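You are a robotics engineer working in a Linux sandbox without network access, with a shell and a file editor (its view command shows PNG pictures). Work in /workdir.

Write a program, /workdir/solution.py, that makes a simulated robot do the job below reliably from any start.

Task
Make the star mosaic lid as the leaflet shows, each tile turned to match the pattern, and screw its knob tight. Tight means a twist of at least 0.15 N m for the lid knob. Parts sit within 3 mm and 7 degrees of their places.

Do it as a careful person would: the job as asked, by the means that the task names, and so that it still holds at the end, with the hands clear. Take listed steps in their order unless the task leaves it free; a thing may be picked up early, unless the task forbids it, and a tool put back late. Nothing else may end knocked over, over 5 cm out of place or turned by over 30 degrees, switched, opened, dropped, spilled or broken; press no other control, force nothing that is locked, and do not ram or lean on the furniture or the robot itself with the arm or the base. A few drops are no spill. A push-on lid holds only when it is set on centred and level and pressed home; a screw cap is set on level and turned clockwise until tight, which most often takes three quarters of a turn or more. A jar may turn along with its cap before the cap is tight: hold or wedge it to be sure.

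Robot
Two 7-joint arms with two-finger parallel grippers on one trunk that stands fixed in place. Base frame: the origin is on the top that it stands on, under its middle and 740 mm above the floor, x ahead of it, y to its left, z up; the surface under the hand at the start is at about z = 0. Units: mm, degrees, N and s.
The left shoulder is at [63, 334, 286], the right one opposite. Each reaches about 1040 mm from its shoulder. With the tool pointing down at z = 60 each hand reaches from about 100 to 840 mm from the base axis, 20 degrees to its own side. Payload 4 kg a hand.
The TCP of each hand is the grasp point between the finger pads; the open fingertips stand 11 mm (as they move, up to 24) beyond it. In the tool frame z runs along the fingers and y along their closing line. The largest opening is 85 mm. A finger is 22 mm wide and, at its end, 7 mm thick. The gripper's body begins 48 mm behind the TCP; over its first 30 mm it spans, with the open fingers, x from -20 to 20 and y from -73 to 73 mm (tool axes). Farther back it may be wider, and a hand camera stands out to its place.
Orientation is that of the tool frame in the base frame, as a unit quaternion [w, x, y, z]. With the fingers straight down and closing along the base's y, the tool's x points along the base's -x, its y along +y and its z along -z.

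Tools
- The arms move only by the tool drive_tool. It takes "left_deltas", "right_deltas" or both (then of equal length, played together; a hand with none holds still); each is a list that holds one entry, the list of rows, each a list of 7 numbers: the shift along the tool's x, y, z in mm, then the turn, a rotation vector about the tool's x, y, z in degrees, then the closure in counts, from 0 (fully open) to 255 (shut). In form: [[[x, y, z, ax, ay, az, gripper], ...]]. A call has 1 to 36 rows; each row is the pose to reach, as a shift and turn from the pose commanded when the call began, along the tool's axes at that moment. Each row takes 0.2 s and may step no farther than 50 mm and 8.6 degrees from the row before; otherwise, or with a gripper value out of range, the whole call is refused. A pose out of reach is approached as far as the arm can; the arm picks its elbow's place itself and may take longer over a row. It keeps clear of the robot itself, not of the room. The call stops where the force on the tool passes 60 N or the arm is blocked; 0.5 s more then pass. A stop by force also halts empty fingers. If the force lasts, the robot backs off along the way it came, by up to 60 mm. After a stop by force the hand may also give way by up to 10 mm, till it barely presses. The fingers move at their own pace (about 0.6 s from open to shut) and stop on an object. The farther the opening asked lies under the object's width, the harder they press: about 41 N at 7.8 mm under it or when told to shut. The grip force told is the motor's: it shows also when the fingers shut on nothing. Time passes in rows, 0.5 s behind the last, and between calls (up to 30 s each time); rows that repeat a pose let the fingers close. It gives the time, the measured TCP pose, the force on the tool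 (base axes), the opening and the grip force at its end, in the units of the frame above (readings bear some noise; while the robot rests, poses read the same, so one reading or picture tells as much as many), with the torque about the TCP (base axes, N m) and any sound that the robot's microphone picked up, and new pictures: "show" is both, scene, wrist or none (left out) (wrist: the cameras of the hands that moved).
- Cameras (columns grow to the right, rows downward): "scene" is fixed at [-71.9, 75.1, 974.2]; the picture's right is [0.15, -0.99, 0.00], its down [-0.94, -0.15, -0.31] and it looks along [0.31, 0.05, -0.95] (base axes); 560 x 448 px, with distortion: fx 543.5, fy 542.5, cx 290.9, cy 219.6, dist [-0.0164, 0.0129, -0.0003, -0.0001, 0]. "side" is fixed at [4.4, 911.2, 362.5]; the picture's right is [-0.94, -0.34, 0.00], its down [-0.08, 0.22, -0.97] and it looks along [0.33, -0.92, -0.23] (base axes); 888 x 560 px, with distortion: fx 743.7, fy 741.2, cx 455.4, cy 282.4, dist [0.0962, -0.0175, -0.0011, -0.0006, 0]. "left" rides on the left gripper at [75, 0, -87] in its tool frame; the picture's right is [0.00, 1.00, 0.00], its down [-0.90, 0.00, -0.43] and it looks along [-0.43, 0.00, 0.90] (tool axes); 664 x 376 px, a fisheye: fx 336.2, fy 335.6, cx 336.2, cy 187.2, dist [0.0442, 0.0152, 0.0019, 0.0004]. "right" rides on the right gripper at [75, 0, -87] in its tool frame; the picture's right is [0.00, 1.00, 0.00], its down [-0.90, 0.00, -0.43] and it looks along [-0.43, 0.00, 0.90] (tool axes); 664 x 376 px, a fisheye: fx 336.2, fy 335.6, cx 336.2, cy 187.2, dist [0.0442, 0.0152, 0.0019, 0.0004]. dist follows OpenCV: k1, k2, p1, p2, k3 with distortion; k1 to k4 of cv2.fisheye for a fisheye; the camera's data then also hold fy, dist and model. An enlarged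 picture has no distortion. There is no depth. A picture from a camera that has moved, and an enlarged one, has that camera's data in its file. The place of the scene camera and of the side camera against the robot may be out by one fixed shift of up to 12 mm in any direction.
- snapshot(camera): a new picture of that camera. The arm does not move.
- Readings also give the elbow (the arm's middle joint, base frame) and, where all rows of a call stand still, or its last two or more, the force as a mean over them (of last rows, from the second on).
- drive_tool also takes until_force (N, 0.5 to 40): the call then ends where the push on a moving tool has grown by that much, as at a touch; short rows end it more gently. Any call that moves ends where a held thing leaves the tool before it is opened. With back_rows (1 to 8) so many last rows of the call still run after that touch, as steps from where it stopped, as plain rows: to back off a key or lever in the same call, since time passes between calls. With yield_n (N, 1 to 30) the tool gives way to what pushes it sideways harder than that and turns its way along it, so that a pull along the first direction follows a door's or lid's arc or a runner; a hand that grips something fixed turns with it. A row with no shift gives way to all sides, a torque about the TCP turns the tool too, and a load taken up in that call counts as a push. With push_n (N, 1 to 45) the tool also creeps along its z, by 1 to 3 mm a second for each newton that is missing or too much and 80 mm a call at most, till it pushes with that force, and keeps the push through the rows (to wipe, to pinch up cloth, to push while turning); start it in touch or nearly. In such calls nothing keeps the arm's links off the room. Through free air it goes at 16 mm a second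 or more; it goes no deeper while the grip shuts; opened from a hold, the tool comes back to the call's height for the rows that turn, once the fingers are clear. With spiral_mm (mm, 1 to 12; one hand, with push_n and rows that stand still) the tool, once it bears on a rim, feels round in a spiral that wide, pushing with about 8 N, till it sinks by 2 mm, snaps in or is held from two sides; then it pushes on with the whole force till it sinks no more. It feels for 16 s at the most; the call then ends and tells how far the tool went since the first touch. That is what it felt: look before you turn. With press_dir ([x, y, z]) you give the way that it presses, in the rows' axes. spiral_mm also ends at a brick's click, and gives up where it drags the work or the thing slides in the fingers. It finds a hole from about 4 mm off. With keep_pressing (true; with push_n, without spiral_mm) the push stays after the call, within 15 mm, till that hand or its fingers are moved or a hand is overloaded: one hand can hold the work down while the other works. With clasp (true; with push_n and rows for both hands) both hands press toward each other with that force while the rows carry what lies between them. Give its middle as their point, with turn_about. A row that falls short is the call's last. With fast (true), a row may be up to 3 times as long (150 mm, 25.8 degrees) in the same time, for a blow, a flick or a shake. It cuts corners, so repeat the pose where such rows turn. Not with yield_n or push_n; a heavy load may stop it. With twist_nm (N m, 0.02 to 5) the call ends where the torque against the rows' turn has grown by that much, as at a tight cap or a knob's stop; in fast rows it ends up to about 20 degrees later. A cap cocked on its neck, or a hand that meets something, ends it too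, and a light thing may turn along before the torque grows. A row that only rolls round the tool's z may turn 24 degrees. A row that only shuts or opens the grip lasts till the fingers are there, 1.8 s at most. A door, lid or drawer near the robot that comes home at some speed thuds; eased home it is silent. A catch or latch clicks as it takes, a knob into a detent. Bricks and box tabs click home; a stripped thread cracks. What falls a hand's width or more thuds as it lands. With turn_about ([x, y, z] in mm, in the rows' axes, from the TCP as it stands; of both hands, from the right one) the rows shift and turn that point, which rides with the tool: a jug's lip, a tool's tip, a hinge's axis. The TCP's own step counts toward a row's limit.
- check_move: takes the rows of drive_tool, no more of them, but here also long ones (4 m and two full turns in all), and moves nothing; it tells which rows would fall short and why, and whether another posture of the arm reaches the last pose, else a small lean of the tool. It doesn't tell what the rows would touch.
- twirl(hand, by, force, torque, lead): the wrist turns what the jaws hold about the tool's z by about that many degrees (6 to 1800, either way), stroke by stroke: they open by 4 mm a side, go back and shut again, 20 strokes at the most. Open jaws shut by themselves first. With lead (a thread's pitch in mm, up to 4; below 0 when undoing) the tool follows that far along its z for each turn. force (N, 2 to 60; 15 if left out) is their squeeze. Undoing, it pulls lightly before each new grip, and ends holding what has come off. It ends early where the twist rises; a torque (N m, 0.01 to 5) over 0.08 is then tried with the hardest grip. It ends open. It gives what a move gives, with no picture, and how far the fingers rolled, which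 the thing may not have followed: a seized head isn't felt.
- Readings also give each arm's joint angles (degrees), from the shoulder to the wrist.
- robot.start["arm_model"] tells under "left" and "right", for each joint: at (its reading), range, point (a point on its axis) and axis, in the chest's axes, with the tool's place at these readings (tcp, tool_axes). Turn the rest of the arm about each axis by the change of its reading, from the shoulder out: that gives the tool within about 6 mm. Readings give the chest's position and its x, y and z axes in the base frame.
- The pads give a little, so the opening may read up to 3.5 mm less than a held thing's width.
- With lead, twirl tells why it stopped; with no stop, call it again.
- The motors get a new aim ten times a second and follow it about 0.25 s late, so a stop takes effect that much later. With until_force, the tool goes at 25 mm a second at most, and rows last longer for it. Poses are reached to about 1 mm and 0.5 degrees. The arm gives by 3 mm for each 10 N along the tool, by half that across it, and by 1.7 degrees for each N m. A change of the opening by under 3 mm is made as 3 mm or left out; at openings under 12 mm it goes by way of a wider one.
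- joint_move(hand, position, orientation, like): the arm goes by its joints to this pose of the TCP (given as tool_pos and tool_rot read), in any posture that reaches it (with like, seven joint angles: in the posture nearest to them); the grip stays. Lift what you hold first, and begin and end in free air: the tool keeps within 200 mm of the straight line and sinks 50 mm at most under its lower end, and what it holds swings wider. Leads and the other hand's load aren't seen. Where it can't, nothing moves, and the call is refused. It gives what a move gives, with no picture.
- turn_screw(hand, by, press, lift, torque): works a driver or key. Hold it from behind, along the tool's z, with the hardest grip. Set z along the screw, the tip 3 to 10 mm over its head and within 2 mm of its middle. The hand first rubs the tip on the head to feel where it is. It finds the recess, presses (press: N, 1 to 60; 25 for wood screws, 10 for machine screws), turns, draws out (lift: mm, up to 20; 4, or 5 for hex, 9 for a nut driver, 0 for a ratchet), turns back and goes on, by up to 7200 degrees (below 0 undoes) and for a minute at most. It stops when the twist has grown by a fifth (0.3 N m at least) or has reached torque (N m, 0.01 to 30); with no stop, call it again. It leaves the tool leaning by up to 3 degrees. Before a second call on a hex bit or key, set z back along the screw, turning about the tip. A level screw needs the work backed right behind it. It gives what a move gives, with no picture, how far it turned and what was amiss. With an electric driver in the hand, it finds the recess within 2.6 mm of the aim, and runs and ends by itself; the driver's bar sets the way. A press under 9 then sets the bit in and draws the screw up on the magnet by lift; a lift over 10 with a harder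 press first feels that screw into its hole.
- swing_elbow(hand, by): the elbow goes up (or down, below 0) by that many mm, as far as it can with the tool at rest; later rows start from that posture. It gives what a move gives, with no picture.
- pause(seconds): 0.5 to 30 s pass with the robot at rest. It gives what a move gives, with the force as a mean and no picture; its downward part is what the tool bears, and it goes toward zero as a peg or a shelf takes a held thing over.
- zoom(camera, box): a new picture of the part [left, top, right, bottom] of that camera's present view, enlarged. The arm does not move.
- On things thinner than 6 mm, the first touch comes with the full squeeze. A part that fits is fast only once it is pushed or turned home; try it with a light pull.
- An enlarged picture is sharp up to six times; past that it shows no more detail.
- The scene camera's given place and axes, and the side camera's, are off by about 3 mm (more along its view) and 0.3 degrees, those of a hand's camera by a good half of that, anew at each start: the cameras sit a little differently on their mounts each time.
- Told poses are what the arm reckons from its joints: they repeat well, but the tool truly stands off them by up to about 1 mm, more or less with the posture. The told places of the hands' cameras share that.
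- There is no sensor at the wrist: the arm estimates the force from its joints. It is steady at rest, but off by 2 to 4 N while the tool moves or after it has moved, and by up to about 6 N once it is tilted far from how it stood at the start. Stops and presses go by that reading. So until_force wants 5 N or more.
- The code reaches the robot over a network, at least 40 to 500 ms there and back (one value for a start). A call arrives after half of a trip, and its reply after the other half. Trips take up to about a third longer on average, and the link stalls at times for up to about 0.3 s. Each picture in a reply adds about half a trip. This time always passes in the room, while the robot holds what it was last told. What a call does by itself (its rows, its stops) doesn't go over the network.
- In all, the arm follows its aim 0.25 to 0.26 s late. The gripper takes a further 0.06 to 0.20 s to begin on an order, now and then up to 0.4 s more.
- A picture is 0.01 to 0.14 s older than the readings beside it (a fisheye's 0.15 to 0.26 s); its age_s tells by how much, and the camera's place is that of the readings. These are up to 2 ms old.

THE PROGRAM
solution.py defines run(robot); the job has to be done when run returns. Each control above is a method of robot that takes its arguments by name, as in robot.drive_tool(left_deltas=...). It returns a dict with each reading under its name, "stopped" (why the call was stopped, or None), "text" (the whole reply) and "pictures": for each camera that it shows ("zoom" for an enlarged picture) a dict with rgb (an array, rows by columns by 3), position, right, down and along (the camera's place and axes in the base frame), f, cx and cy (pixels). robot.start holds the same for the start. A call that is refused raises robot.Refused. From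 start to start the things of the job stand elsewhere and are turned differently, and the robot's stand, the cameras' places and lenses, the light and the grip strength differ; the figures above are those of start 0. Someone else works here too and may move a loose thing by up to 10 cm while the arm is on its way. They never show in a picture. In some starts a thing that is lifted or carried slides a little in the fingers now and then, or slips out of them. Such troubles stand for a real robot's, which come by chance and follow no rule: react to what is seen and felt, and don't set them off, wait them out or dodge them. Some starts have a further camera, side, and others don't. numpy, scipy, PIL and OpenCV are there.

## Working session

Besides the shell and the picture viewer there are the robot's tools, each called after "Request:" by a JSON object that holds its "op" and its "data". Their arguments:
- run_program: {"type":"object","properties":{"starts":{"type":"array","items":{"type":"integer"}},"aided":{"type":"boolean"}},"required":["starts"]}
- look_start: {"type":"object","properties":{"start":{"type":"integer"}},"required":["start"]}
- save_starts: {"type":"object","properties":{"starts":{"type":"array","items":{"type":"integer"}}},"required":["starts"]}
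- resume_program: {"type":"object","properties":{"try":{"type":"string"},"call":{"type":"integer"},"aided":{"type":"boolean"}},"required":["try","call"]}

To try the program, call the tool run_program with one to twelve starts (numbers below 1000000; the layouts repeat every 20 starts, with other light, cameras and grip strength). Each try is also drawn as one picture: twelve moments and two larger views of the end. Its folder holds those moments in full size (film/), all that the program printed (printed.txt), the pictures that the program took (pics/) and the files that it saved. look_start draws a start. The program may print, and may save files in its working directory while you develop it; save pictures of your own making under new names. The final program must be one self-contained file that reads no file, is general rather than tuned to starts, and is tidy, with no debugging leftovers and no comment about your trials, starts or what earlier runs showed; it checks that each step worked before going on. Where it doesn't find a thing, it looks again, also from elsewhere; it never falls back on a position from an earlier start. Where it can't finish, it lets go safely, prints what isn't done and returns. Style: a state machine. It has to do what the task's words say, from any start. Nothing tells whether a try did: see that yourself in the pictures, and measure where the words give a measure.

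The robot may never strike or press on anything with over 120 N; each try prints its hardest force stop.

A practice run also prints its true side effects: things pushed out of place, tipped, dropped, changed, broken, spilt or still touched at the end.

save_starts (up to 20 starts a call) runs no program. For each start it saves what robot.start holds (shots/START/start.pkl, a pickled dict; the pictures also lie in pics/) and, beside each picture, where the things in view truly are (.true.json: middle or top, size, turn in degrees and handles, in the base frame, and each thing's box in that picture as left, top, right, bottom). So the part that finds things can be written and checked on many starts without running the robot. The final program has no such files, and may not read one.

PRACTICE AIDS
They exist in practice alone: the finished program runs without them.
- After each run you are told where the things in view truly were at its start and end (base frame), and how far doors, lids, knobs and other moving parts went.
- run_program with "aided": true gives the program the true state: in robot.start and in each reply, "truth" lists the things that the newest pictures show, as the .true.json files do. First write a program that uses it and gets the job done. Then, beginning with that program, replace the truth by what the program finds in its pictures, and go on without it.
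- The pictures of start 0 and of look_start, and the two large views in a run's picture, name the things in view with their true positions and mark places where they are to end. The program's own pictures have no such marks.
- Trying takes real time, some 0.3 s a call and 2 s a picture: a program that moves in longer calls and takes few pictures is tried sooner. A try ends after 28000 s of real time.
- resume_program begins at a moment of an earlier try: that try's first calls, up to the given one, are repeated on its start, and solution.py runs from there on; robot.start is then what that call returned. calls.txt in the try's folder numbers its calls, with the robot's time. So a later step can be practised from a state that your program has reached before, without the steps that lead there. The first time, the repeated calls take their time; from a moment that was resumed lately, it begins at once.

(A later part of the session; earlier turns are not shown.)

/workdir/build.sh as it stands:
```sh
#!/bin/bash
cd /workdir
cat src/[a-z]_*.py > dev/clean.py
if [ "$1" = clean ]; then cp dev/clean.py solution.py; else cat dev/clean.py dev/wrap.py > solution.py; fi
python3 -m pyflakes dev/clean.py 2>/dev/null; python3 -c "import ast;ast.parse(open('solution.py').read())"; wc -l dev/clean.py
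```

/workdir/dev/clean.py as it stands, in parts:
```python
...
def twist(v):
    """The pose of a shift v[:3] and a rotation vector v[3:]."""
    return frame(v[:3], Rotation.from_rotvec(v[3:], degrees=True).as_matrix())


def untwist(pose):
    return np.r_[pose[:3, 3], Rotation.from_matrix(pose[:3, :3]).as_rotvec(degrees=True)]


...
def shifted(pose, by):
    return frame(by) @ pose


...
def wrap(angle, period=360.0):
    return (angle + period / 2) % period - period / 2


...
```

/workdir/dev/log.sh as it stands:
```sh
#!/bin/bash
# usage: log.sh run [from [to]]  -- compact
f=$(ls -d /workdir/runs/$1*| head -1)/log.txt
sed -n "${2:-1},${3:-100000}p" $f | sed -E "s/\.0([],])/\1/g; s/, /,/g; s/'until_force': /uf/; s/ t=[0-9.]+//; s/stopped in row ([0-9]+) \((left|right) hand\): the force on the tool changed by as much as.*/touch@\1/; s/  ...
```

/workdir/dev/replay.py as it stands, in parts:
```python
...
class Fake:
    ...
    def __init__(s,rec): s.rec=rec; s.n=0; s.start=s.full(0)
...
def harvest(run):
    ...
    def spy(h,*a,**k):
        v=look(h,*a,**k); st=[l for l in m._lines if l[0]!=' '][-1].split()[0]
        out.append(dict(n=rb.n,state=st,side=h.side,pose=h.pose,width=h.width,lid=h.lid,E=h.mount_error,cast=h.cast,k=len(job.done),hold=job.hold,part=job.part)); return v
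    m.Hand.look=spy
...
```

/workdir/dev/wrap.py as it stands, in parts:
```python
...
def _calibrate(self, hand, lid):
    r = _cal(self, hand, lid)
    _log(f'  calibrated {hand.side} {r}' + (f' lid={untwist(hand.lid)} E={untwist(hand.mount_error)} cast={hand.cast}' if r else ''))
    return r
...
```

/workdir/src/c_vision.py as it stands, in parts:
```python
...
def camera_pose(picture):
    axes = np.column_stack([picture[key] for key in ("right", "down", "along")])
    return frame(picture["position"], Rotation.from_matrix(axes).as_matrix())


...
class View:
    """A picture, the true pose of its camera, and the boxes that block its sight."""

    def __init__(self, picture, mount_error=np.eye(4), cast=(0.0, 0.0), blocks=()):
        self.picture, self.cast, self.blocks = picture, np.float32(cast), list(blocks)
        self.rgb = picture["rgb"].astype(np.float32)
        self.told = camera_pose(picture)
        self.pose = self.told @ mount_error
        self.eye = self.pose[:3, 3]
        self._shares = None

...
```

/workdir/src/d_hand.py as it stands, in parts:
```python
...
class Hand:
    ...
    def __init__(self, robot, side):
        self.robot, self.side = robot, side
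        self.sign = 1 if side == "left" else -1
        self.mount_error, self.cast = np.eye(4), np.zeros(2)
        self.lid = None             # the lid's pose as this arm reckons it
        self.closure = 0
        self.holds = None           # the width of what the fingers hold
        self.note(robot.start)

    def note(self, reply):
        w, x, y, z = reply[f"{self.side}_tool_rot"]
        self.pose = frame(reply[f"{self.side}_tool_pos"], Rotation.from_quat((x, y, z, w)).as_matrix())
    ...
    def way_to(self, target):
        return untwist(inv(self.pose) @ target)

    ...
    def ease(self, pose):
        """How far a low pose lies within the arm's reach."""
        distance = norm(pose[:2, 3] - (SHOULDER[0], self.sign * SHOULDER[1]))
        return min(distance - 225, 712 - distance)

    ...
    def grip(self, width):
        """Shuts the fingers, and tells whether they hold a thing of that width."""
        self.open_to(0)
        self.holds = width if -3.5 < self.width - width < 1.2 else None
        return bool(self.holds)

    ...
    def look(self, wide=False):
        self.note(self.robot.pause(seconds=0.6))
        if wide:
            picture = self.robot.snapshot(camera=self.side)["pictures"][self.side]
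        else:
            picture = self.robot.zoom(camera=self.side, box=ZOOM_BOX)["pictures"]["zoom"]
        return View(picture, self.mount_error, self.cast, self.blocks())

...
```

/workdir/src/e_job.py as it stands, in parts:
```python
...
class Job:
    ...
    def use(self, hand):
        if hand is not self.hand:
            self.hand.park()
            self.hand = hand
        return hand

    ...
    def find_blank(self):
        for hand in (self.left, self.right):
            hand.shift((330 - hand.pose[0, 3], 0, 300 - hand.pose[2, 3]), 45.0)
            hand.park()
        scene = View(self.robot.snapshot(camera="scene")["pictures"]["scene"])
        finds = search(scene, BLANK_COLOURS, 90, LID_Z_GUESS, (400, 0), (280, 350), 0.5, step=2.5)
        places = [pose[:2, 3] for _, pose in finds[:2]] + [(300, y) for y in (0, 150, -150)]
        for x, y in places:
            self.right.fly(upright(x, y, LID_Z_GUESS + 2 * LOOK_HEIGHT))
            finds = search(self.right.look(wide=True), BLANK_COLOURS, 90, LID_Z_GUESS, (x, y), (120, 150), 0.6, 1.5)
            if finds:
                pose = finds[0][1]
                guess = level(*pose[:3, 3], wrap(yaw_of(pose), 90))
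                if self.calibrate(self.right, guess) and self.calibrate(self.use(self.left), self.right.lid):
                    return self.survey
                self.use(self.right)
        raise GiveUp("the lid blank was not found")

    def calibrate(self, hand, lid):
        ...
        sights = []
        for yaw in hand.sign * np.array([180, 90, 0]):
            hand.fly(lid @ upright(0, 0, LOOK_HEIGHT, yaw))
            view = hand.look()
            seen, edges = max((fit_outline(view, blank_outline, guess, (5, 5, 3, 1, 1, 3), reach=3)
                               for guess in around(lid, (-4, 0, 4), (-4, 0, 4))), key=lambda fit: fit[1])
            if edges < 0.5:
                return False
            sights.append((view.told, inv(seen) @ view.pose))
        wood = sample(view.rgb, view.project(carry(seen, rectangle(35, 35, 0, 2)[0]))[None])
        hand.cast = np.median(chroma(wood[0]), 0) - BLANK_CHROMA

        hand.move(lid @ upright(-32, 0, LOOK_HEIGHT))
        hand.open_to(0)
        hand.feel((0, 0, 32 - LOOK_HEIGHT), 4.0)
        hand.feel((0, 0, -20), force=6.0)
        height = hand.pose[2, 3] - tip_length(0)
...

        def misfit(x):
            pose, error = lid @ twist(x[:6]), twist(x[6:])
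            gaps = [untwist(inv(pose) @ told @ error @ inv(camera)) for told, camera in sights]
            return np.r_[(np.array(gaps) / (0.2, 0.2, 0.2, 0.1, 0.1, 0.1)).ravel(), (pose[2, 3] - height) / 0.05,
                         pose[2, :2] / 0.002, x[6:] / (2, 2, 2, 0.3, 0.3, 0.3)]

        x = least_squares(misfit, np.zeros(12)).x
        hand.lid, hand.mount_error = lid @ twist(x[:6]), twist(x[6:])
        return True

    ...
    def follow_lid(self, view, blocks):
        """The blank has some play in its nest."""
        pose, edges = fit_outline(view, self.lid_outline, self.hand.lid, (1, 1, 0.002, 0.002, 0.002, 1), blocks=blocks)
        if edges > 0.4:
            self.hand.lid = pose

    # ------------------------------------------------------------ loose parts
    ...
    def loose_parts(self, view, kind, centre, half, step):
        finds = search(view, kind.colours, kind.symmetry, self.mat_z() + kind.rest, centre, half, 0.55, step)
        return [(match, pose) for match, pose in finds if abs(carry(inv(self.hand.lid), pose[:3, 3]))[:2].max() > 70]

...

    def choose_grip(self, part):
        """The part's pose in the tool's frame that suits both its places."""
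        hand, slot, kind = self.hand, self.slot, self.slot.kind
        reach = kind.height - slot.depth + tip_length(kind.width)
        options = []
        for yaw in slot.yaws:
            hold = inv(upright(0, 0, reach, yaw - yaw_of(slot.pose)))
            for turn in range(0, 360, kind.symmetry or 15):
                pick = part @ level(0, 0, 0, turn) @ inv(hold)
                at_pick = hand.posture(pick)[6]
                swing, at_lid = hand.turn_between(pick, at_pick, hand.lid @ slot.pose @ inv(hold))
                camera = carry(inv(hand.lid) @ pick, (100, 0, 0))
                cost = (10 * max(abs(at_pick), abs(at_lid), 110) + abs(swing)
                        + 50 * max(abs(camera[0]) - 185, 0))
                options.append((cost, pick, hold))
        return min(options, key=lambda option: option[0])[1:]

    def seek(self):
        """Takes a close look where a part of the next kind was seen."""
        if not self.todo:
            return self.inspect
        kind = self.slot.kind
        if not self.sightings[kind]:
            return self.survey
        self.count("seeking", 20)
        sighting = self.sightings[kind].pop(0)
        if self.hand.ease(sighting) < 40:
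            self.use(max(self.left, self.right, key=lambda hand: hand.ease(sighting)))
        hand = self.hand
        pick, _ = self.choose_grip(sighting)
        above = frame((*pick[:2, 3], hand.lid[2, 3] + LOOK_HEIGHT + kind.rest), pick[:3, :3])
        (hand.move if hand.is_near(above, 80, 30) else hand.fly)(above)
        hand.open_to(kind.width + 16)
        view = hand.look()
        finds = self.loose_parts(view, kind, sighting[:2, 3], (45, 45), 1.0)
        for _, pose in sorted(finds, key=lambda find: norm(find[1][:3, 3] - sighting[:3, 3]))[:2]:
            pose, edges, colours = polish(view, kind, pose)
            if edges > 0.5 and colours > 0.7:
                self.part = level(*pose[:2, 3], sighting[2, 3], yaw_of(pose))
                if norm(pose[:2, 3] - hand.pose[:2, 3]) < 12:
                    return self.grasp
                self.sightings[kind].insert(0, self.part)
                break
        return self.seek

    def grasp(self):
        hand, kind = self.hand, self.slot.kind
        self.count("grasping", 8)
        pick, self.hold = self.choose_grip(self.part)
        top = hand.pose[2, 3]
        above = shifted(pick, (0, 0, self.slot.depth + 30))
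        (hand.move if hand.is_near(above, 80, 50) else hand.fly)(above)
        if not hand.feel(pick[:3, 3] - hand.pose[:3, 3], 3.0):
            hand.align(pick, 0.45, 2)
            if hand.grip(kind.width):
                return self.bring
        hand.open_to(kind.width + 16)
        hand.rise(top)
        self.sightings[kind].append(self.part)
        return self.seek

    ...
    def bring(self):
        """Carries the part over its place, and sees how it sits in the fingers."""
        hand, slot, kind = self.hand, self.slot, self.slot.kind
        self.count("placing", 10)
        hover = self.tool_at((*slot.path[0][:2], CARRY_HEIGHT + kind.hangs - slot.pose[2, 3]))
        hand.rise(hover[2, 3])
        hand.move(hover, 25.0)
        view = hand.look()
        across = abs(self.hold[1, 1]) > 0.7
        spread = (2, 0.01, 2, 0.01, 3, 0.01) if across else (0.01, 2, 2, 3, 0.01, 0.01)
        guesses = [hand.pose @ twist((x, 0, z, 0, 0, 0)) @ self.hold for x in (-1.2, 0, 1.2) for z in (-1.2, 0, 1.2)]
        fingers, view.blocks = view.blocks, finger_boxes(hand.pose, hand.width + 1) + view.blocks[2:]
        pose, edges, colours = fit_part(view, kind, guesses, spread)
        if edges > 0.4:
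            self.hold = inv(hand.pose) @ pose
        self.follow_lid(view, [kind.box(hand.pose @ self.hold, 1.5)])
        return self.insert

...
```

View /workdir/pics/m.png

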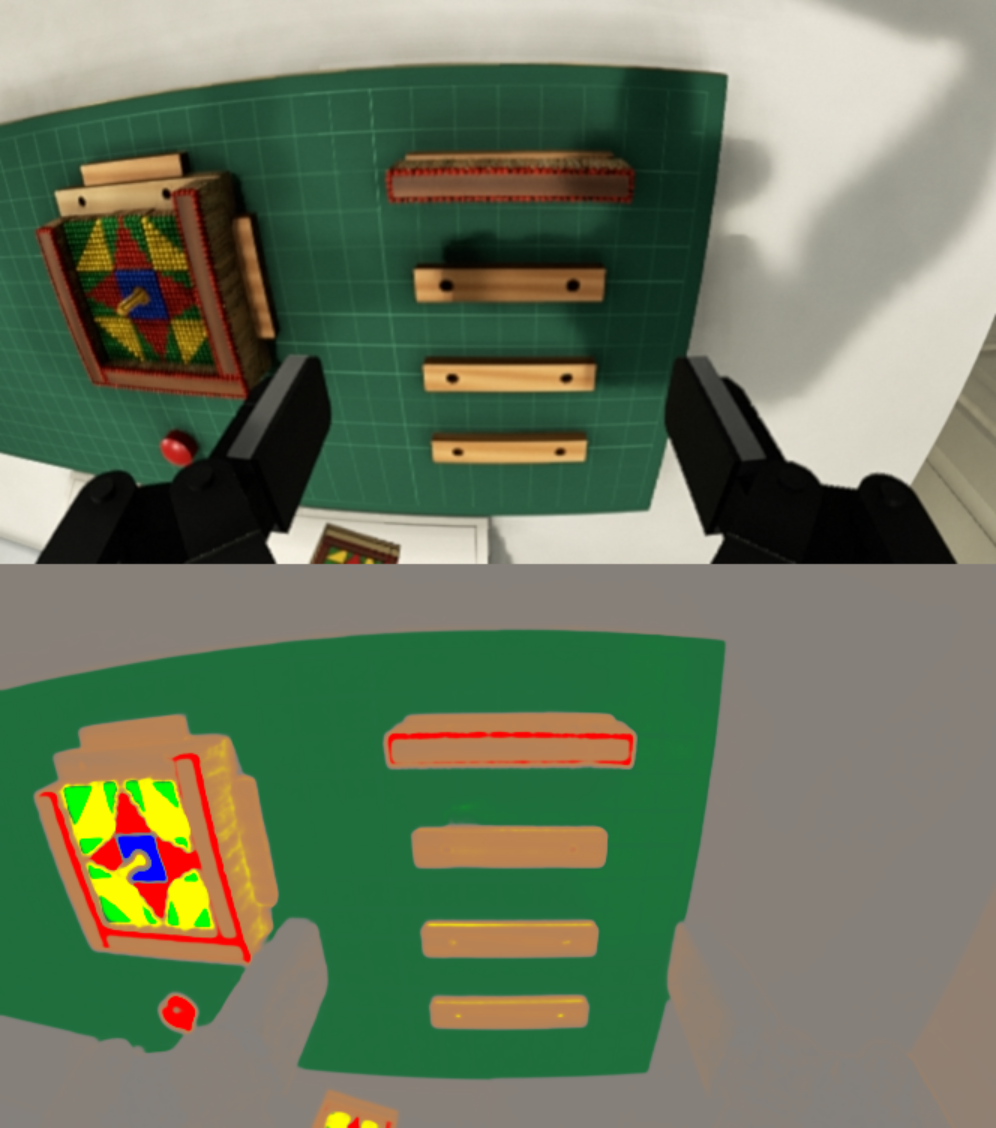

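```bash
cd /workdir && python3 - <<'E'
p='src/c_vision.py'
s=open(p).read()
s=s.replace('''    def __init__(self, picture, mount_error=np.eye(4), cast=(0.0, 0.0), blocks=()):
        self.picture, self.cast, self.blocks = picture, np.float32(cast), list(blocks)
        self.rgb = picture["rgb"].astype(np.float32)
        self.told = camera_pose(picture)
        self.pose = self.told @ mount_error
        self.eye = self.pose[:3, 3]
''','''    def __init__(self, picture, pose, cast=(0.0, 0.0), blocks=()):
        self.picture, self.cast, self.blocks = picture, np.float32(cast), list(blocks)
        self.rgb = picture["rgb"].astype(np.float32)
        self.pose, self.eye = pose, pose[:3, 3]
''').replace("A picture, the true pose of its camera, and","A picture, its camera's pose and colour cast, and")
open(p,'w').write(s)
p='src/d_hand.py'
s=open(p).read()
s=s.replace('''        self.mount_error, self.cast = np.eye(4), np.zeros(2)
''','').replace('''        self.note(robot.start)
''','''        self.note(robot.start)
        self.mount = inv(self.pose) @ camera_pose(robot.start["pictures"][side])
        self.cast = np.zeros(2)
''').replace("View(picture, self.mount_error, self.cast","View(picture, self.pose @ self.mount, self.cast")
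open(p,'w').write(s)
p='src/e_job.py'
s=open(p).read()
s=s.replace('''        scene = View(self.robot.snapshot(camera="scene")["pictures"]["scene"])
''','''        picture = self.robot.snapshot(camera="scene")["pictures"]["scene"]
        scene = View(picture, camera_pose(picture))
''')
s=s.replace("sights.append((view.told, inv(seen) @ view.pose))","sights.append((view.pose, inv(seen) @ view.pose))")
s=s.replace("hand.lid, hand.mount_error = lid @ twist(x[:6]), twist(x[6:])","hand.lid, hand.mount = lid @ twist(x[:6]), hand.mount @ twist(x[6:])").replace("pose[2, :2] / 0.002","pose[2, :2] / 0.0005")
s=s.replace("centre, half, 0.55, step)","centre, half, 0.42, step)")
s=s.replace('''        if self.hand.ease(sighting) < 40:
            self.use(max(self.left, self.right, key=lambda hand: hand.ease(sighting)))
        hand = self.hand
''','''        hand = self.use(self.hand_for(sighting))
''')
s=s.replace('''    def choose_grip(''','''    def hand_for(self, part):
        """The hand on the part's side, unless that is too close to its shoulder."""
        near, far = sorted((self.left, self.right), key=lambda hand: abs(hand.sign * part[1, 3] - 100 * (hand is self.hand) - 400))
        return near if near.ease(part) > min(20, far.ease(part)) else far

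    def choose_grip(''')
s=s.replace('''            if hand.grip(kind.width):
                return self.bring
''','''            if hand.grip(kind.width):
                self.hold = shifted(self.hold, hand.way_to(pick)[:3] * (1, 0, 1))
                return self.bring
''')
s=s.replace('''        spread = (2, 0.01, 2, 0.01, 3, 0.01) if across else (0.01, 2, 2, 3, 0.01, 0.01)
''','''        spread = (2, 1, 2, 0.01, 3, 1) if across else (1, 2, 2, 3, 0.01, 1)
''')
s=s.replace('''        if edges > 0.4:
            self.hold = inv(hand.pose) @ pose
''','''        slide = untwist(inv(hand.pose @ self.hold) @ pose)
        if edges > 0.4 and (norm(slide[:3]) > 1.5 or norm(slide[3:]) > 2.5):
            self.hold = inv(hand.pose) @ pose
''')
s=s.replace("near, far = sorted((self.left, self.right), key=lambda hand: abs(hand.sign * part[1, 3] - 100 * (hand is self.hand) - 400))","near, far = sorted((self.left, self.right),\n                           key=lambda hand: -hand.sign * part[1, 3] - 150 * (hand is self.hand))")
open(p,'w').write(s)
p='dev/wrap.py'
s=open(p).read()
s=s.replace("E={untwist(hand.mount_error)}","E={untwist(hand.mount)}")
open(p,'w').write(s)
p='dev/replay.py'
s=open(p).read()
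s=s.replace("E=h.mount_error","cam=h.pose@h.mount")
open(p,'w').write(s)
E
./build.sh
cat > dev/brief.sh <<'E'
#!/bin/bash
/workdir/dev/log.sh $1 | grep -E "^[A-Z]|fit |STOP|TEXT|KEYS|RAISED|twirl|REFUSED|SOUND${2:+|$2}" | sed -E 's/ w=[0-9.]+ j=.*\]( STOP|$)/\1/' | grep -v -E "^(RELEASE|GRASP|INSERT)" | sed -E 's/ n=9//; s/lid moved/L/; s/fit [a-z]+ ?[a-z]* lid://; s/vs guess://' | cut -c1-${W:-150}
E
chmod +x dev/brief.sh
```

```text
958 dev/clean.py
```

Request:
{"op": "run_program", "data": {"starts": [3]}}

```text
start 3: the program ran to its end; ended at 1007 s after 576 calls; force stops 0; side effects: none; picture: runs/010_start3/film.png
truly, at the start (base frame, mm): frame bar middle [217.0, 230.0, 44.0], turned -90.0 degrees; frame bar middle [275.0, 230.0, 44.0], turned -90.0 degrees; frame bar middle [333.0, 230.0, 44.0], turned -90.0 degrees; frame bar middle [391.0, 230.0, 44.0], turned -90.0 degrees; centre tile middle [282.0, -168.0, 34.0], turned -90.0 degrees; point tile middle [212.0, -100.0, 34.0], turned 0.0 degrees; point tile middle [212.0, -236.0, 34.0], turned -90.0 degrees; point tile middle [282.0, -236.0, 34.0], turned -180.0 degrees; point tile middle [352.0, -168.0, 34.0], turned -90.0 degrees; corner tile middle [212.0, -168.0, 34.0], turned 90.0 degrees; corner tile middle [282.0, -100.0, 34.0], turned 0.0 degrees; corner tile middle [352.0, -100.0, 34.0], turned -90.0 degrees; corner tile middle [352.0, -236.0, 34.0], turned 0.0 degrees; wooden collar middle [407.0, 60.0, 32.0], turned -90.0 degrees; lid knob middle [407.0, -10.0, 36.0], turned -90.0 degrees; mosaic lid leaflet middle [592.0, 4.0, 133.0], turned -90.0 degrees
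truly, at the end (base frame, mm): frame bar middle [219.0, 19.0, 47.0], turned -90.0 degrees; frame bar middle [265.0, 78.0, 47.0], turned 0.0 degrees; frame bar middle [278.0, -27.0, 47.0], turned -1.0 degrees; frame bar middle [325.0, 33.0, 47.0], turned -90.0 degrees; centre tile middle [272.0, 25.0, 46.0], turned -90.0 degrees; point tile middle [271.0, -5.0, 46.0], turned 180.0 degrees; point tile middle [241.0, 26.0, 46.0], turned 89.0 degrees; point tile middle [272.0, 56.0, 46.0], turned 0.0 degrees; point tile middle [303.0, 25.0, 46.0], turned -90.0 degrees; corner tile middle [241.0, -5.0, 46.0], turned 180.0 degrees; corner tile middle [303.0, -5.0, 46.0], turned -90.0 degrees; corner tile middle [242.0, 56.0, 46.0], turned 90.0 degrees; corner tile middle [302.0, 55.0, 46.0], turned 0.0 degrees; wooden collar middle [271.0, 26.0, 58.0], turned -90.0 degrees; lid knob middle [407.0, -10.0, 36.0], turned -90.0 degrees; white tray middle [177.0, -785.0, 15.0], turned -90.0 degrees
Stopped: looking failed for the knob
Not done: knob
calls 576 real 689 {('seeking', 14): 6, ('looking', 14): 5}
```

```bash
cd /workdir && ls runs | tail -3 && dev/brief.sh 010 knob | grep -v -E "^(SEEK|CHECK)" | cut -c1-125 | tail -n +6 | head -90; grep calibrated runs/010_start3/log.txt
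```

```text
008_start3
009_start3
010_start3
 search ['knob'] 0.45@[70,245,0] 0.43@[9,192,0] 0.43@[9,249,0] 0.42@[70,215,0] 0.42@[70,161,0]
 search ['knob'] 0.74@[-60,-127,0]
 search ['knob'] 0.96@[132,-36,0]
 search ['knob'] 0.79@[10,-257,0] 0.76@[74,-196,0] 0.73@[129,-50,0]
 search ['knob'] 0.79@[-65,-261,0] 0.78@[72,-192,0] 0.77@[-62,-129,0] 0.77@[7,-258,0]
 [118.9 204.94 -3.01 0.01 -0.03 90.08] [ 0.04 -0.2 0.01 -0.01 -0.03 0.26] e=0.89 c=0.97
BRING far bar
 [52.44 8.03 45.68 -0.01 0.02 89.5 ] [ 0.61 -0.12 -1.32 0. 0.34 -0.31] e=0.59 c=0.90
 [52.62 7.55 -0.26 0.97 0.34 89.74] [ 0.43 -0.02 -0.26 0.84 -0.4 -0.26] e=0.86 c=0.98
 [ 3.11 205. -2.3 0.02 -0. 90.03] [ 0.36 0.25 0.68 0. -0.01 0.26] e=0.97 c=0.96
BRING left bar
 [ -9.09 52.78 48.28 -0.22 -0.53 -179.92] [ 0.2 -0.08 1.38 0. -0.13 -0.06] e=0.73 c=0.77
 [ -7.15 52.43 0.2 -0.37 0.95 179.86] [ 0.03 0.17 0.2 0.61 0.24 -0.14] e=0.91 c=0.98
 [ 9.04 -192.94 -11.68 -0. -0.03 -0.08] [ 0.5 0.02 0.34 -0.01 -0.03 -0.21] e=0.87 c=1.00
BRING centre tile
 [ 0.38 -0.09 39.13 -0.34 -0.21 -0.19] [ 0.24 -0.06 0.53 -0. -0.33 -0.18] e=0.80 c=0.85
 #139 r n=24 d=[0.1,-0.1,23.7,-0,-0,0,255] {uf9.0} -> p=[273.9,24.7,70] F=[0,-1,1.3] STOP touch@24
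 [ 0.44 -0.08 0.29 -0.22 -0.61 -0.08] [ 0.44 -0.08 0.29 -0.22 -0.61 -0.08] e=0.81 c=0.90
 [ 78.82 -193.4 -11.97 0. -0.03 -0.18] [-0.55 -0.12 0.06 0. -0.04 -0. ] e=0.86 c=1.00
BRING far point tile
 [29.79 -1.73 39.3 0. -0.5 -0.25] [ 0.36 -0.06 0.7 -0. -0.51 -0.19] e=0.84 c=0.79
 #162 r n=21 d=[0,0,20.7,0,0,-0,255] {uf9.0} -> p=[304.3,22.3,69.2] F=[-1.5,-0.5,1] STOP touch@21
 [30.67 -2.28 -0.02 -0.44 -0.33 -0.02] [ 0.37 -2.28 -0.02 -0.44 -0.33 -0.02] e=0.85 c=0.99
 [ 9.3 -261.02 -11.62 -0.04 -0.03 -90.03] [-0.4 0.04 0.36 -0. -0.04 -0.36] e=0.86 c=0.99
BRING left point tile
 [-1.7 29.39 39.3 0.73 -0.86 89.95] [ 0.43 -0.05 0.31 0. -0.94 0.25] e=0.80 c=0.90
 #190 l n=21 d=[0,0.2,20.7,-0,-0,-0,255] {uf9.0} -> p=[271.4,56.5,70.2] F=[-2,-0.2,2.3] STOP touch@21
 [-1.24 30.74 -0.33 0.06 -0.11 90.19] [ 0.44 1.24 -0.33 -0.03 -0.11 0.19] e=0.83 c=0.99
 [ -60.81 -124.85 -11.8 0.04 -0.03 90.03] [-0.56 0.17 0.2 0. -0.04 0.32] e=0.89 c=1.00
BRING right point tile
 [ -1.14 -34.31 41.04 0.23 -0.26 -89.76] [ 0.55 0.02 0.55 -0. 0.14 -0.35] e=0.70 c=0.92
 #220 r n=5 d=[-0,0,4.7,0,0,0,255] {uf9.0} -> p=[272.1,-6.1,69.5] F=[-0.1,-2.2,2.4] STOP touch@5
 [ -0.46 -31.68 0.49 -0.27 -0.01 -90.53] [ 1.38 -0.46 0.49 -0.16 -0.17 -0.53] e=0.79 c=1.00
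 [ -59.28 -261.07 -11.41 0. 0.05 0.43] [-0.09 -0.17 0.57 0.01 0.04 -0.15] e=0.87 c=1.00
BRING near point tile
 [-32.55 -0.86 40.26 -1.18 -0.17 179.89] [-0.16 0.07 0.46 -0. 0.53 0.16] e=0.78 c=0.74
 #250 l n=5 d=[-0,-0,4.7,-0,-0,-0,255] {uf9.0} -> p=[240.9,25.5,69.7] F=[-1.4,0.2,2.2] STOP touch@5
 [ -31.72 -0.34 -0.48 0.59 -0.23 -179.69] [ 1.42 0.34 -0.48 0.14 0.37 0.31] e=0.84 c=0.96
 [ 82. -260.48 -11.87 0.04 0.01 0.63] [-0.32 -0.72 0.17 0.04 -0. 0.09] e=0.90 c=0.99
BRING far left corner tile
 [28.21 27.88 39.7 0.51 -0.15 -0.15] [ 0.04 0.06 0.5 0.51 0. -0.04] e=0.85 c=0.81
 [27.78 28.93 0.36 0.68 -0.09 -1.92] [-2.52 -1.37 0.36 0.68 -0.09 -1.92] e=0.94 c=0.99
 [ 9.54 -125.71 -11.82 0.04 0.01 0.02] [-0.41 -0.51 0.19 0.03 0. -0. ] e=0.90 c=0.99
BRING far right corner tile
 [ 29.83 -34.22 40.32 0.61 -0.06 -90.14] [ 0.08 0.29 0.43 0.67 -0. -0.15] e=0.86 c=0.90
 [ 30.75 -30.59 -0.02 0.52 -0.66 -90.09] [ 0.29 0.45 -0.02 0.75 -0.09 -0.09] e=0.99 c=0.99
 [ 79.36 -125.58 -11.83 0.02 0.03 -89.98] [ 0.52 -0.09 0.2 0. 0.03 0.2 ] e=0.89 c=0.99
BRING near left corner tile
 [-34.66 27.99 41.45 -0.09 -0.03 90.02] [-0.5 -0.01 0.84 0. 0.29 -0.14] e=0.69 c=0.94
 [-30.31 30.68 0.08 0.11 0.25 90.06] [0.38 0.01 0.08 0.23 0.09 0.06] e=0.86 c=0.99
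 [ -60.46 -193.19 -11.45 0.03 0.05 90.24] [-0.36 -0.28 0.53 0.05 0. 0.45] e=0.82 c=1.00
BRING near right corner tile
 [-35.01 -34.05 40.08 0.39 -0.43 179.84] [-0.01 0.35 0.28 0.13 -0. -0.02] e=0.70 c=0.96
 [-30.74 -30.55 0.23 -0.55 -0.88 179.88] [ 0.44 0.25 0.23 -0.56 0.35 -0.12] e=0.89 c=0.97
 [ 60.65 204.76 -2.51 0.01 -0.03 90.05] [-0.26 -0.18 0.5 -0.02 -0.03 0.21] e=0.88 c=0.95
BRING right bar
 [ 7.33 -54.79 48.75 -0.12 -0.52 -0.34] [ 0.07 0.18 0.75 -0. -0.52 -0.18] e=0.66 c=0.84
 #381 l n=16 d=[0,-0,15.5,0,-0,-0,255] {uf15.0} -> p=[279.4,-27,85.5] F=[-1.6,1,0] STOP touch@11
 TEXT left joints allow a turn about the tool's z of: [290,-180] | the left tool went since the first touch: [-1,-0.4,-0.4]
 KEYS {'the left tool went since the first touch': [-1,-0.4,-0.4]}
 [ 6.21 -53.09 -0.09 0.8 0.5 -0.28] [-0.91 -0.49 -0.09 0.8 0.5 -0.28] e=0.97 c=0.94
 [-54.87 204.65 -2.21 0.03 -0.01 90.11] [ 0.5 0.2 0.77 0.01 -0.02 0.36] e=0.96 c=0.96
BRING near bar
 [-54.46 -9.25 48.47 0.48 -0.01 -89.73] [-0.13 0.14 0.36 0. 0.62 -0.04] e=0.75 c=0.71
 [-52.69 -7.83 -0.29 0.21 -0.93 -90.1 ] [ 0.71 -0.09 -0.29 0.73 -0.46 -0.1 ] e=0.92 c=0.92
 [135.41 34.67 -12.66 0.02 0.02 0.14] [-0.86 -1.08 -0.64 0.01 0.01 0. ] e=0.90 c=0.89
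BRING collar
 [ 0.52 0.29 39.96 0.41 0.01 0.06] [ 0.01 0.48 -0.04 0.25 -0. 0. ] e=0.88 c=0.47
 [-0.35 0.32 13.66 0.12 -0.4 -0. ] [-0.35 0.32 -0.34 0.12 -0.4 -0. ] e=0.74 c=0.74
 search ['knob'] 0.97@[136,-30,0]
 [135.17 -32.14 -12.59 -0. 0.01 0.08] [-0.03 -2.65 -0.56 -0.01 0.01 0. ] e=0.37 c=0.91
SURVEY knob
 search ['knob'] 0.42@[52,49,0]
 search ['knob'] 0.74@[4,-23,0] 0.67@[4,22,0] 0.67@[33,1,0] 0.63@[-24,-3,0] 0.60@[-48,54,0] 0.53@[60,-48,0]
 search ['knob'] 0.95@[134,-35,0] 0.56@[26,-4,0] 0.54@[1,26,0] 0.51@[1,-24,0] 0.50@[50,53,0] 0.48@[53,-48,0]
 search ['knob'] 0.72@[128,-50,0]
 search ['knob'] 0.43@[-44,-50,0]
 search ['knob'] 0.97@[135,-29,0]
 [134.97 -32.38 -12.98 -0. 0.01 0.08] [ 0.02 -2.75 -0.96 -0.01 0. 0. ] e=0.38 c=0.91
SURVEY knob
 search ['knob'] 0.44@[-45,-50,0]
 search ['knob'] 0.73@[129,-50,0]
 search ['knob'] 0.96@[132,-35,0] 0.59@[21,-2,0] 0.52@[0,27,0] 0.52@[0,-29,0] 0.51@[45,54,0] 0.47@[53,-48,0]
 search ['knob'] 0.75@[5,-24,0] 0.72@[29,0,0] 0.65@[2,27,0] 0.63@[-19,0,0] 0.60@[-43,53,0] 0.59@[57,52,0]
 search ['knob'] 0.98@[134,-39,0]
 [135.72 -38.67 -11.71 -0.01 0. 0.18] [ 1. 1.09 0.3 -0. -0. -0. ] e=0.31 c=0.95
SURVEY knob
 search ['knob'] 0.76@[5,-24,0] 0.70@[3,27,0] 0.69@[32,2,0] 0.63@[-24,-3,0] 0.62@[-44,53,0] 0.57@[62,-49,0]
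 search ['knob'] 0.96@[133,-34,0] 0.62@[22,-1,0] 0.55@[1,27,0] 0.53@[1,-28,0] 0.49@[52,53,0] 0.45@[55,-48,0]
 search ['knob'] 0.74@[130,-50,0]
  calibrated right True lid=[272.9   24.88  39.    -0.    -0.01   0.09] E=[ 77.35   1.39 -89.32 -20.06 -20.04  88.41] cast=[-0.03  0.01]
  calibrated left True lid=[272.    25.21  38.8    0.    -0.     0.03] E=[ 74.6    1.55 -85.16 -19.99 -19.87  88.31] cast=[ 0.01 -0.02]
```

```bash
cd /workdir && ls && cat build.sh && cat src/a_geometry.py src/b_parts.py
```

```text
build.sh
dev
pics
runs
shots
solution.py
src
start0
sumtruth.py
#!/bin/bash
cd /workdir
cat src/[a-z]_*.py > dev/clean.py
if [ "$1" = clean ]; then cp dev/clean.py solution.py; else cat dev/clean.py dev/wrap.py > solution.py; fi
python3 -m pyflakes dev/clean.py 2>/dev/null; python3 -c "import ast;ast.parse(open('solution.py').read())"; wc -l dev/clean.py
"""Builds the star mosaic lid in the leaflet's order and screws its knob tight.

Poses are 4 x 4 matrices, lengths mm, angles degrees. The lid's frame has its
origin at the foot of the stud, x away from the robot, y to the left and z up.
A part's frame has its origin in the middle of its underside.
"""
from collections import Counter
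from dataclasses import dataclass

import cv2
import numpy as np
from numpy.linalg import inv, norm
from scipy.optimize import least_squares
from scipy.spatial.transform import Rotation


# ---------------------------------------------------------------- geometry

def frame(position=(0, 0, 0), axes=None):
    pose = np.eye(4)
    pose[:3, 3] = position
    if axes is not None:
        pose[:3, :3] = axes
    return pose


def twist(v):
    """The pose of a shift v[:3] and a rotation vector v[3:]."""
    return frame(v[:3], Rotation.from_rotvec(v[3:], degrees=True).as_matrix())


def untwist(pose):
    return np.r_[pose[:3, 3], Rotation.from_matrix(pose[:3, :3]).as_rotvec(degrees=True)]


def level(x, y, z, yaw=0.0):
    return twist((x, y, z, 0, 0, yaw))


def upright(x, y, z, yaw=0.0):
    """A tool pose with the fingers down; at yaw 0 the camera is on the robot's side."""
    return level(x, y, z, yaw) @ np.diag([-1.0, 1.0, -1.0, 1.0])


def shifted(pose, by):
    return frame(by) @ pose


def carry(pose, points):
    return np.asarray(points, float) @ pose[:3, :3].T + pose[:3, 3]


def yaw_of(pose):
    return np.degrees(np.arctan2(-pose[0, 1], pose[1, 1]))


def tilt_of(pose):
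    return np.degrees(np.arccos(np.clip(pose[2, 2], -1, 1)))


def wrap(angle, period=360.0):
    return (angle + period / 2) % period - period / 2


def circle(centre, radius, count, first=0.0, last=360.0):
    """Points on a level arc, and the tangents there."""
    a = np.radians(first + (np.arange(count) + 0.5) * (last - first) / count)
    out = np.c_[np.cos(a), np.sin(a), np.zeros(count)]
    return np.asarray(centre, float) + radius * out, np.cross((0, 0, 1), out)


def segment(start, end, step):
    """Points on a straight edge, and the tangents there."""
    start, along = np.asarray(start, float), np.subtract(end, start)
    count = int(norm(along) / step)
    share = (np.arange(count)[:, None] + 0.5) / count
    return start + share * along, np.tile(along / norm(along), (count, 1))


def sides(hx, hy, z):
    corners = [(hx, -hy, z), (hx, hy, z), (-hx, hy, z), (-hx, -hy, z)]
    return list(zip(corners, corners[1:] + corners[:1]))


def rectangle(hx, hy, z, step):
    return join(segment(a, b, step) for a, b in sides(hx, hy, z))


def join(curves):
    return tuple(np.concatenate(column) for column in zip(*curves))


@dataclass
class Box:
    pose: np.ndarray
    low: tuple
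    high: tuple

    def corners(self):
        grid = np.meshgrid(*zip(self.low, self.high))
        return carry(self.pose, np.stack(grid, -1).reshape(-1, 3))

    def hides(self, eye, points):
        """Which of the points lie behind the box, seen from the eye."""
        start = carry(inv(self.pose), eye)
        ray = carry(inv(self.pose), points) - start + 1e-9
        a, b = (self.low - start) / ray, (self.high - start) / ray
        enter, leave = np.minimum(a, b).max(1), np.maximum(a, b).min(1)
        return (enter < leave) & (enter < 1)

    def distance(self, points):
        local = carry(inv(self.pose), points)
        return norm(np.maximum(0, np.maximum(self.low - local, local - self.high)), axis=-1)


# ---------------------------------------------------------------- the kit

MAT, GREEN, RED, YELLOW, BLUE, WOOD, GREY, PLAIN = range(8)

BLANK_THICKNESS = 12.0
LID_Z_GUESS = 39.0
STUD_HEIGHT = 33.0
PEG_LENGTH = 8.0
TILE_PITCH = 30.3
BAR_OUT, BAR_ALONG, PEG_OUT = 52.6, 7.12, 32.0
HOLES = np.array([carry(level(0, 0, 0, yaw), (BAR_OUT, BAR_ALONG + side * PEG_OUT, 0))
                  for yaw in (0, 90, 180, 270) for side in (1, -1)])


def head_outlines(centres, radius, half_height, eye):
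    """The upper outlines of egg-shaped match heads, seen from the eye."""
    size = np.array([radius, radius, half_height])
    sight = (eye - centres) / size
    across = np.cross(sight, (1e-4, 0, 1))
    up = np.cross(across, sight)
    across, up = (v[:, None] / norm(v, axis=1)[:, None, None] for v in (across, up))
    a = np.radians(np.arange(18, 180, 36))[:, None]
    points = centres[:, None] + size * (across * np.cos(a) + up * np.sin(a))
    tangents = size * (up * np.cos(a) - across * np.sin(a))
    tangents /= norm(tangents, axis=2, keepdims=True)
    return points.reshape(-1, 3), tangents.reshape(-1, 3)


def foot_outlines(hx, hy, eye):
    """The lower edges of those faces of a block that look at the eye."""
    facing = (eye[0] - hx, eye[1] - hy, -eye[0] - hx, -eye[1] - hy)
    return [segment(a, b, 1.0) for (a, b), lead in zip(sides(hx, hy, 0), facing) if lead > 12]


def patch(points, colour, weight):
    """Rows of x, y, z, colour and weight: where a thing shows which colour."""
    count = len(points)
    return np.c_[points, np.broadcast_to(colour, count), np.full(count, weight / count)]


class Kind:
    """A kind of part: its size, its outline from a point of view, and its colours."""
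    name = ""
    half = (0.0, 0.0)
    height = 0.0
    symmetry = 360          # the turn after which it looks the same; 0 if round
    grips = (0, 90, 180, 270)   # the tool's yaws, against the part's, that hold it
    hangs = 0.0             # how far pegs stand out below its underside
    rest = 0.0              # its underside's height over the mat as it is laid out

    @property
    def width(self):
        return 2 * self.half[1]

    def box(self, pose, margin=0.0):
        hx, hy = self.half
        return Box(pose, (-hx - margin, -hy - margin, 0.3),
                   (hx + margin, hy + margin, self.height + margin))


class Tile(Kind):
    half, height = (15.0, 15.0), 14.0

    def __init__(self, name, symmetry, colour_at):
        self.name, self.symmetry = name, symmetry
        cells = [(i, j) for i in range(-4, 5) for j in range(-4, 5) if colour_at(i, j) is not None]
        self.heads = np.array([(i * 30 / 9, j * 30 / 9, 11.6) for i, j in cells])
        self.colours = np.r_[patch(self.heads + (0, 0, 1), [colour_at(*c) for c in cells], 0.75),
                             patch(rectangle(17.5, 17.5, 13, 3)[0], PLAIN, 0.25)]

    def outline(self, eye):
        return join([head_outlines(self.heads, 1.62, 2.0, eye)] + foot_outlines(14.95, 14.95, eye))


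class Bar(Kind):
    name, half, height, symmetry = "frame bar", (52.5, 7.0), 24.0, 180
    grips, hangs, rest = (0, 180), PEG_LENGTH, 9.0

    def __init__(self):
        self.heads = np.array([((i - 16.5) * 3.088, y, 21.3) for i in range(34) for y in (-5.95, 5.95)]
                              + [(x, y, 21.3) for x in (-51.4, 51.4) for y in (-3, 0, 3)])
        self.colours = np.r_[patch(self.heads + (0, 0, 1), RED, 0.5),
                             patch(rectangle(47, 2, 22.5, 3)[0], WOOD, 0.3),
                             patch(rectangle(55.5, 10.5, 22.5, 3)[0], PLAIN, 0.2)]

    def outline(self, eye):
        return join([head_outlines(self.heads, 1.48, 2.0, eye)] + foot_outlines(52.4, 6.95, eye))


class Round(Kind):
    """A turned part; its rims are given as radius, height, and first and last
    angle of their visible arcs, counted from the side of the eye."""
    symmetry = 0

    def __init__(self, name, radius, height, rims, colours):
        self.name, self.half, self.height = name, (radius, radius), height
        self.rims, self.colours = rims, np.concatenate(colours)

    def outline(self, eye):
        bearing = np.degrees(np.arctan2(eye[1], eye[0]))
        return join(circle((0, 0, z), r, int(r * (b - a) / 35), bearing + a, bearing + b)
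                    for r, z, a, b in self.rims)


def ring(radius, z):
    return circle((0, 0, z), radius, 24)[0]


BAR = Bar()
CENTRE = Tile("centre tile", 90, lambda i, j: None if max(abs(i), abs(j)) <= 1 else BLUE)
POINT = Tile("point tile", 360, lambda i, j: RED if 2 * abs(j) <= 4 - i else GREEN)
CORNER = Tile("corner tile", 360, lambda i, j: YELLOW if i + j <= 0 else GREEN)
COLLAR = Round("collar", 9.0, 10.0,
               [(9.0, 1, -70, 70), (9.0, 9, 110, 250), (3.45, 10, 0, 360), (8.0, 10, -70, 70)],
               [patch(ring(6, 10), WOOD, 0.5), patch(ring(15, 10), MAT, 0.5)])
KNOB = Round("knob", 13.0, 18.0, [(12.97, 0.4, -65, 65), (12.97, 12.0, 0, 360)],
             [patch(np.r_[ring(5, 15), ring(10.5, 15)], RED, 0.65), patch(ring(19, 15), PLAIN, 0.35)])
KINDS = (BAR, CENTRE, POINT, CORNER, COLLAR, KNOB)

BLANK_CHROMA = (0.22, -0.46)
BLANK_COLOURS = np.r_[
    patch(np.concatenate([rectangle(r, r, 0, 6)[0] for r in (57, 46, 35, 24, 13)]), WOOD, 0.5),
    patch(np.concatenate([carry(level(0, 0, 0, yaw), [(x, y, 0) for x in (64, 70) for y in (-56, -50, 50, 56)]
                                + [(77, y, 0) for y in range(-30, 31, 10)])
                          for yaw in (0, 90, 180, 270)]), MAT, 0.5)]


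def blank_outline(eye):
    return join([circle(hole, 3.2, 20) for hole in HOLES]
                + [rectangle(60, 60, 0, 3), circle((0, 0, STUD_HEIGHT), 1.97, 20)])
```

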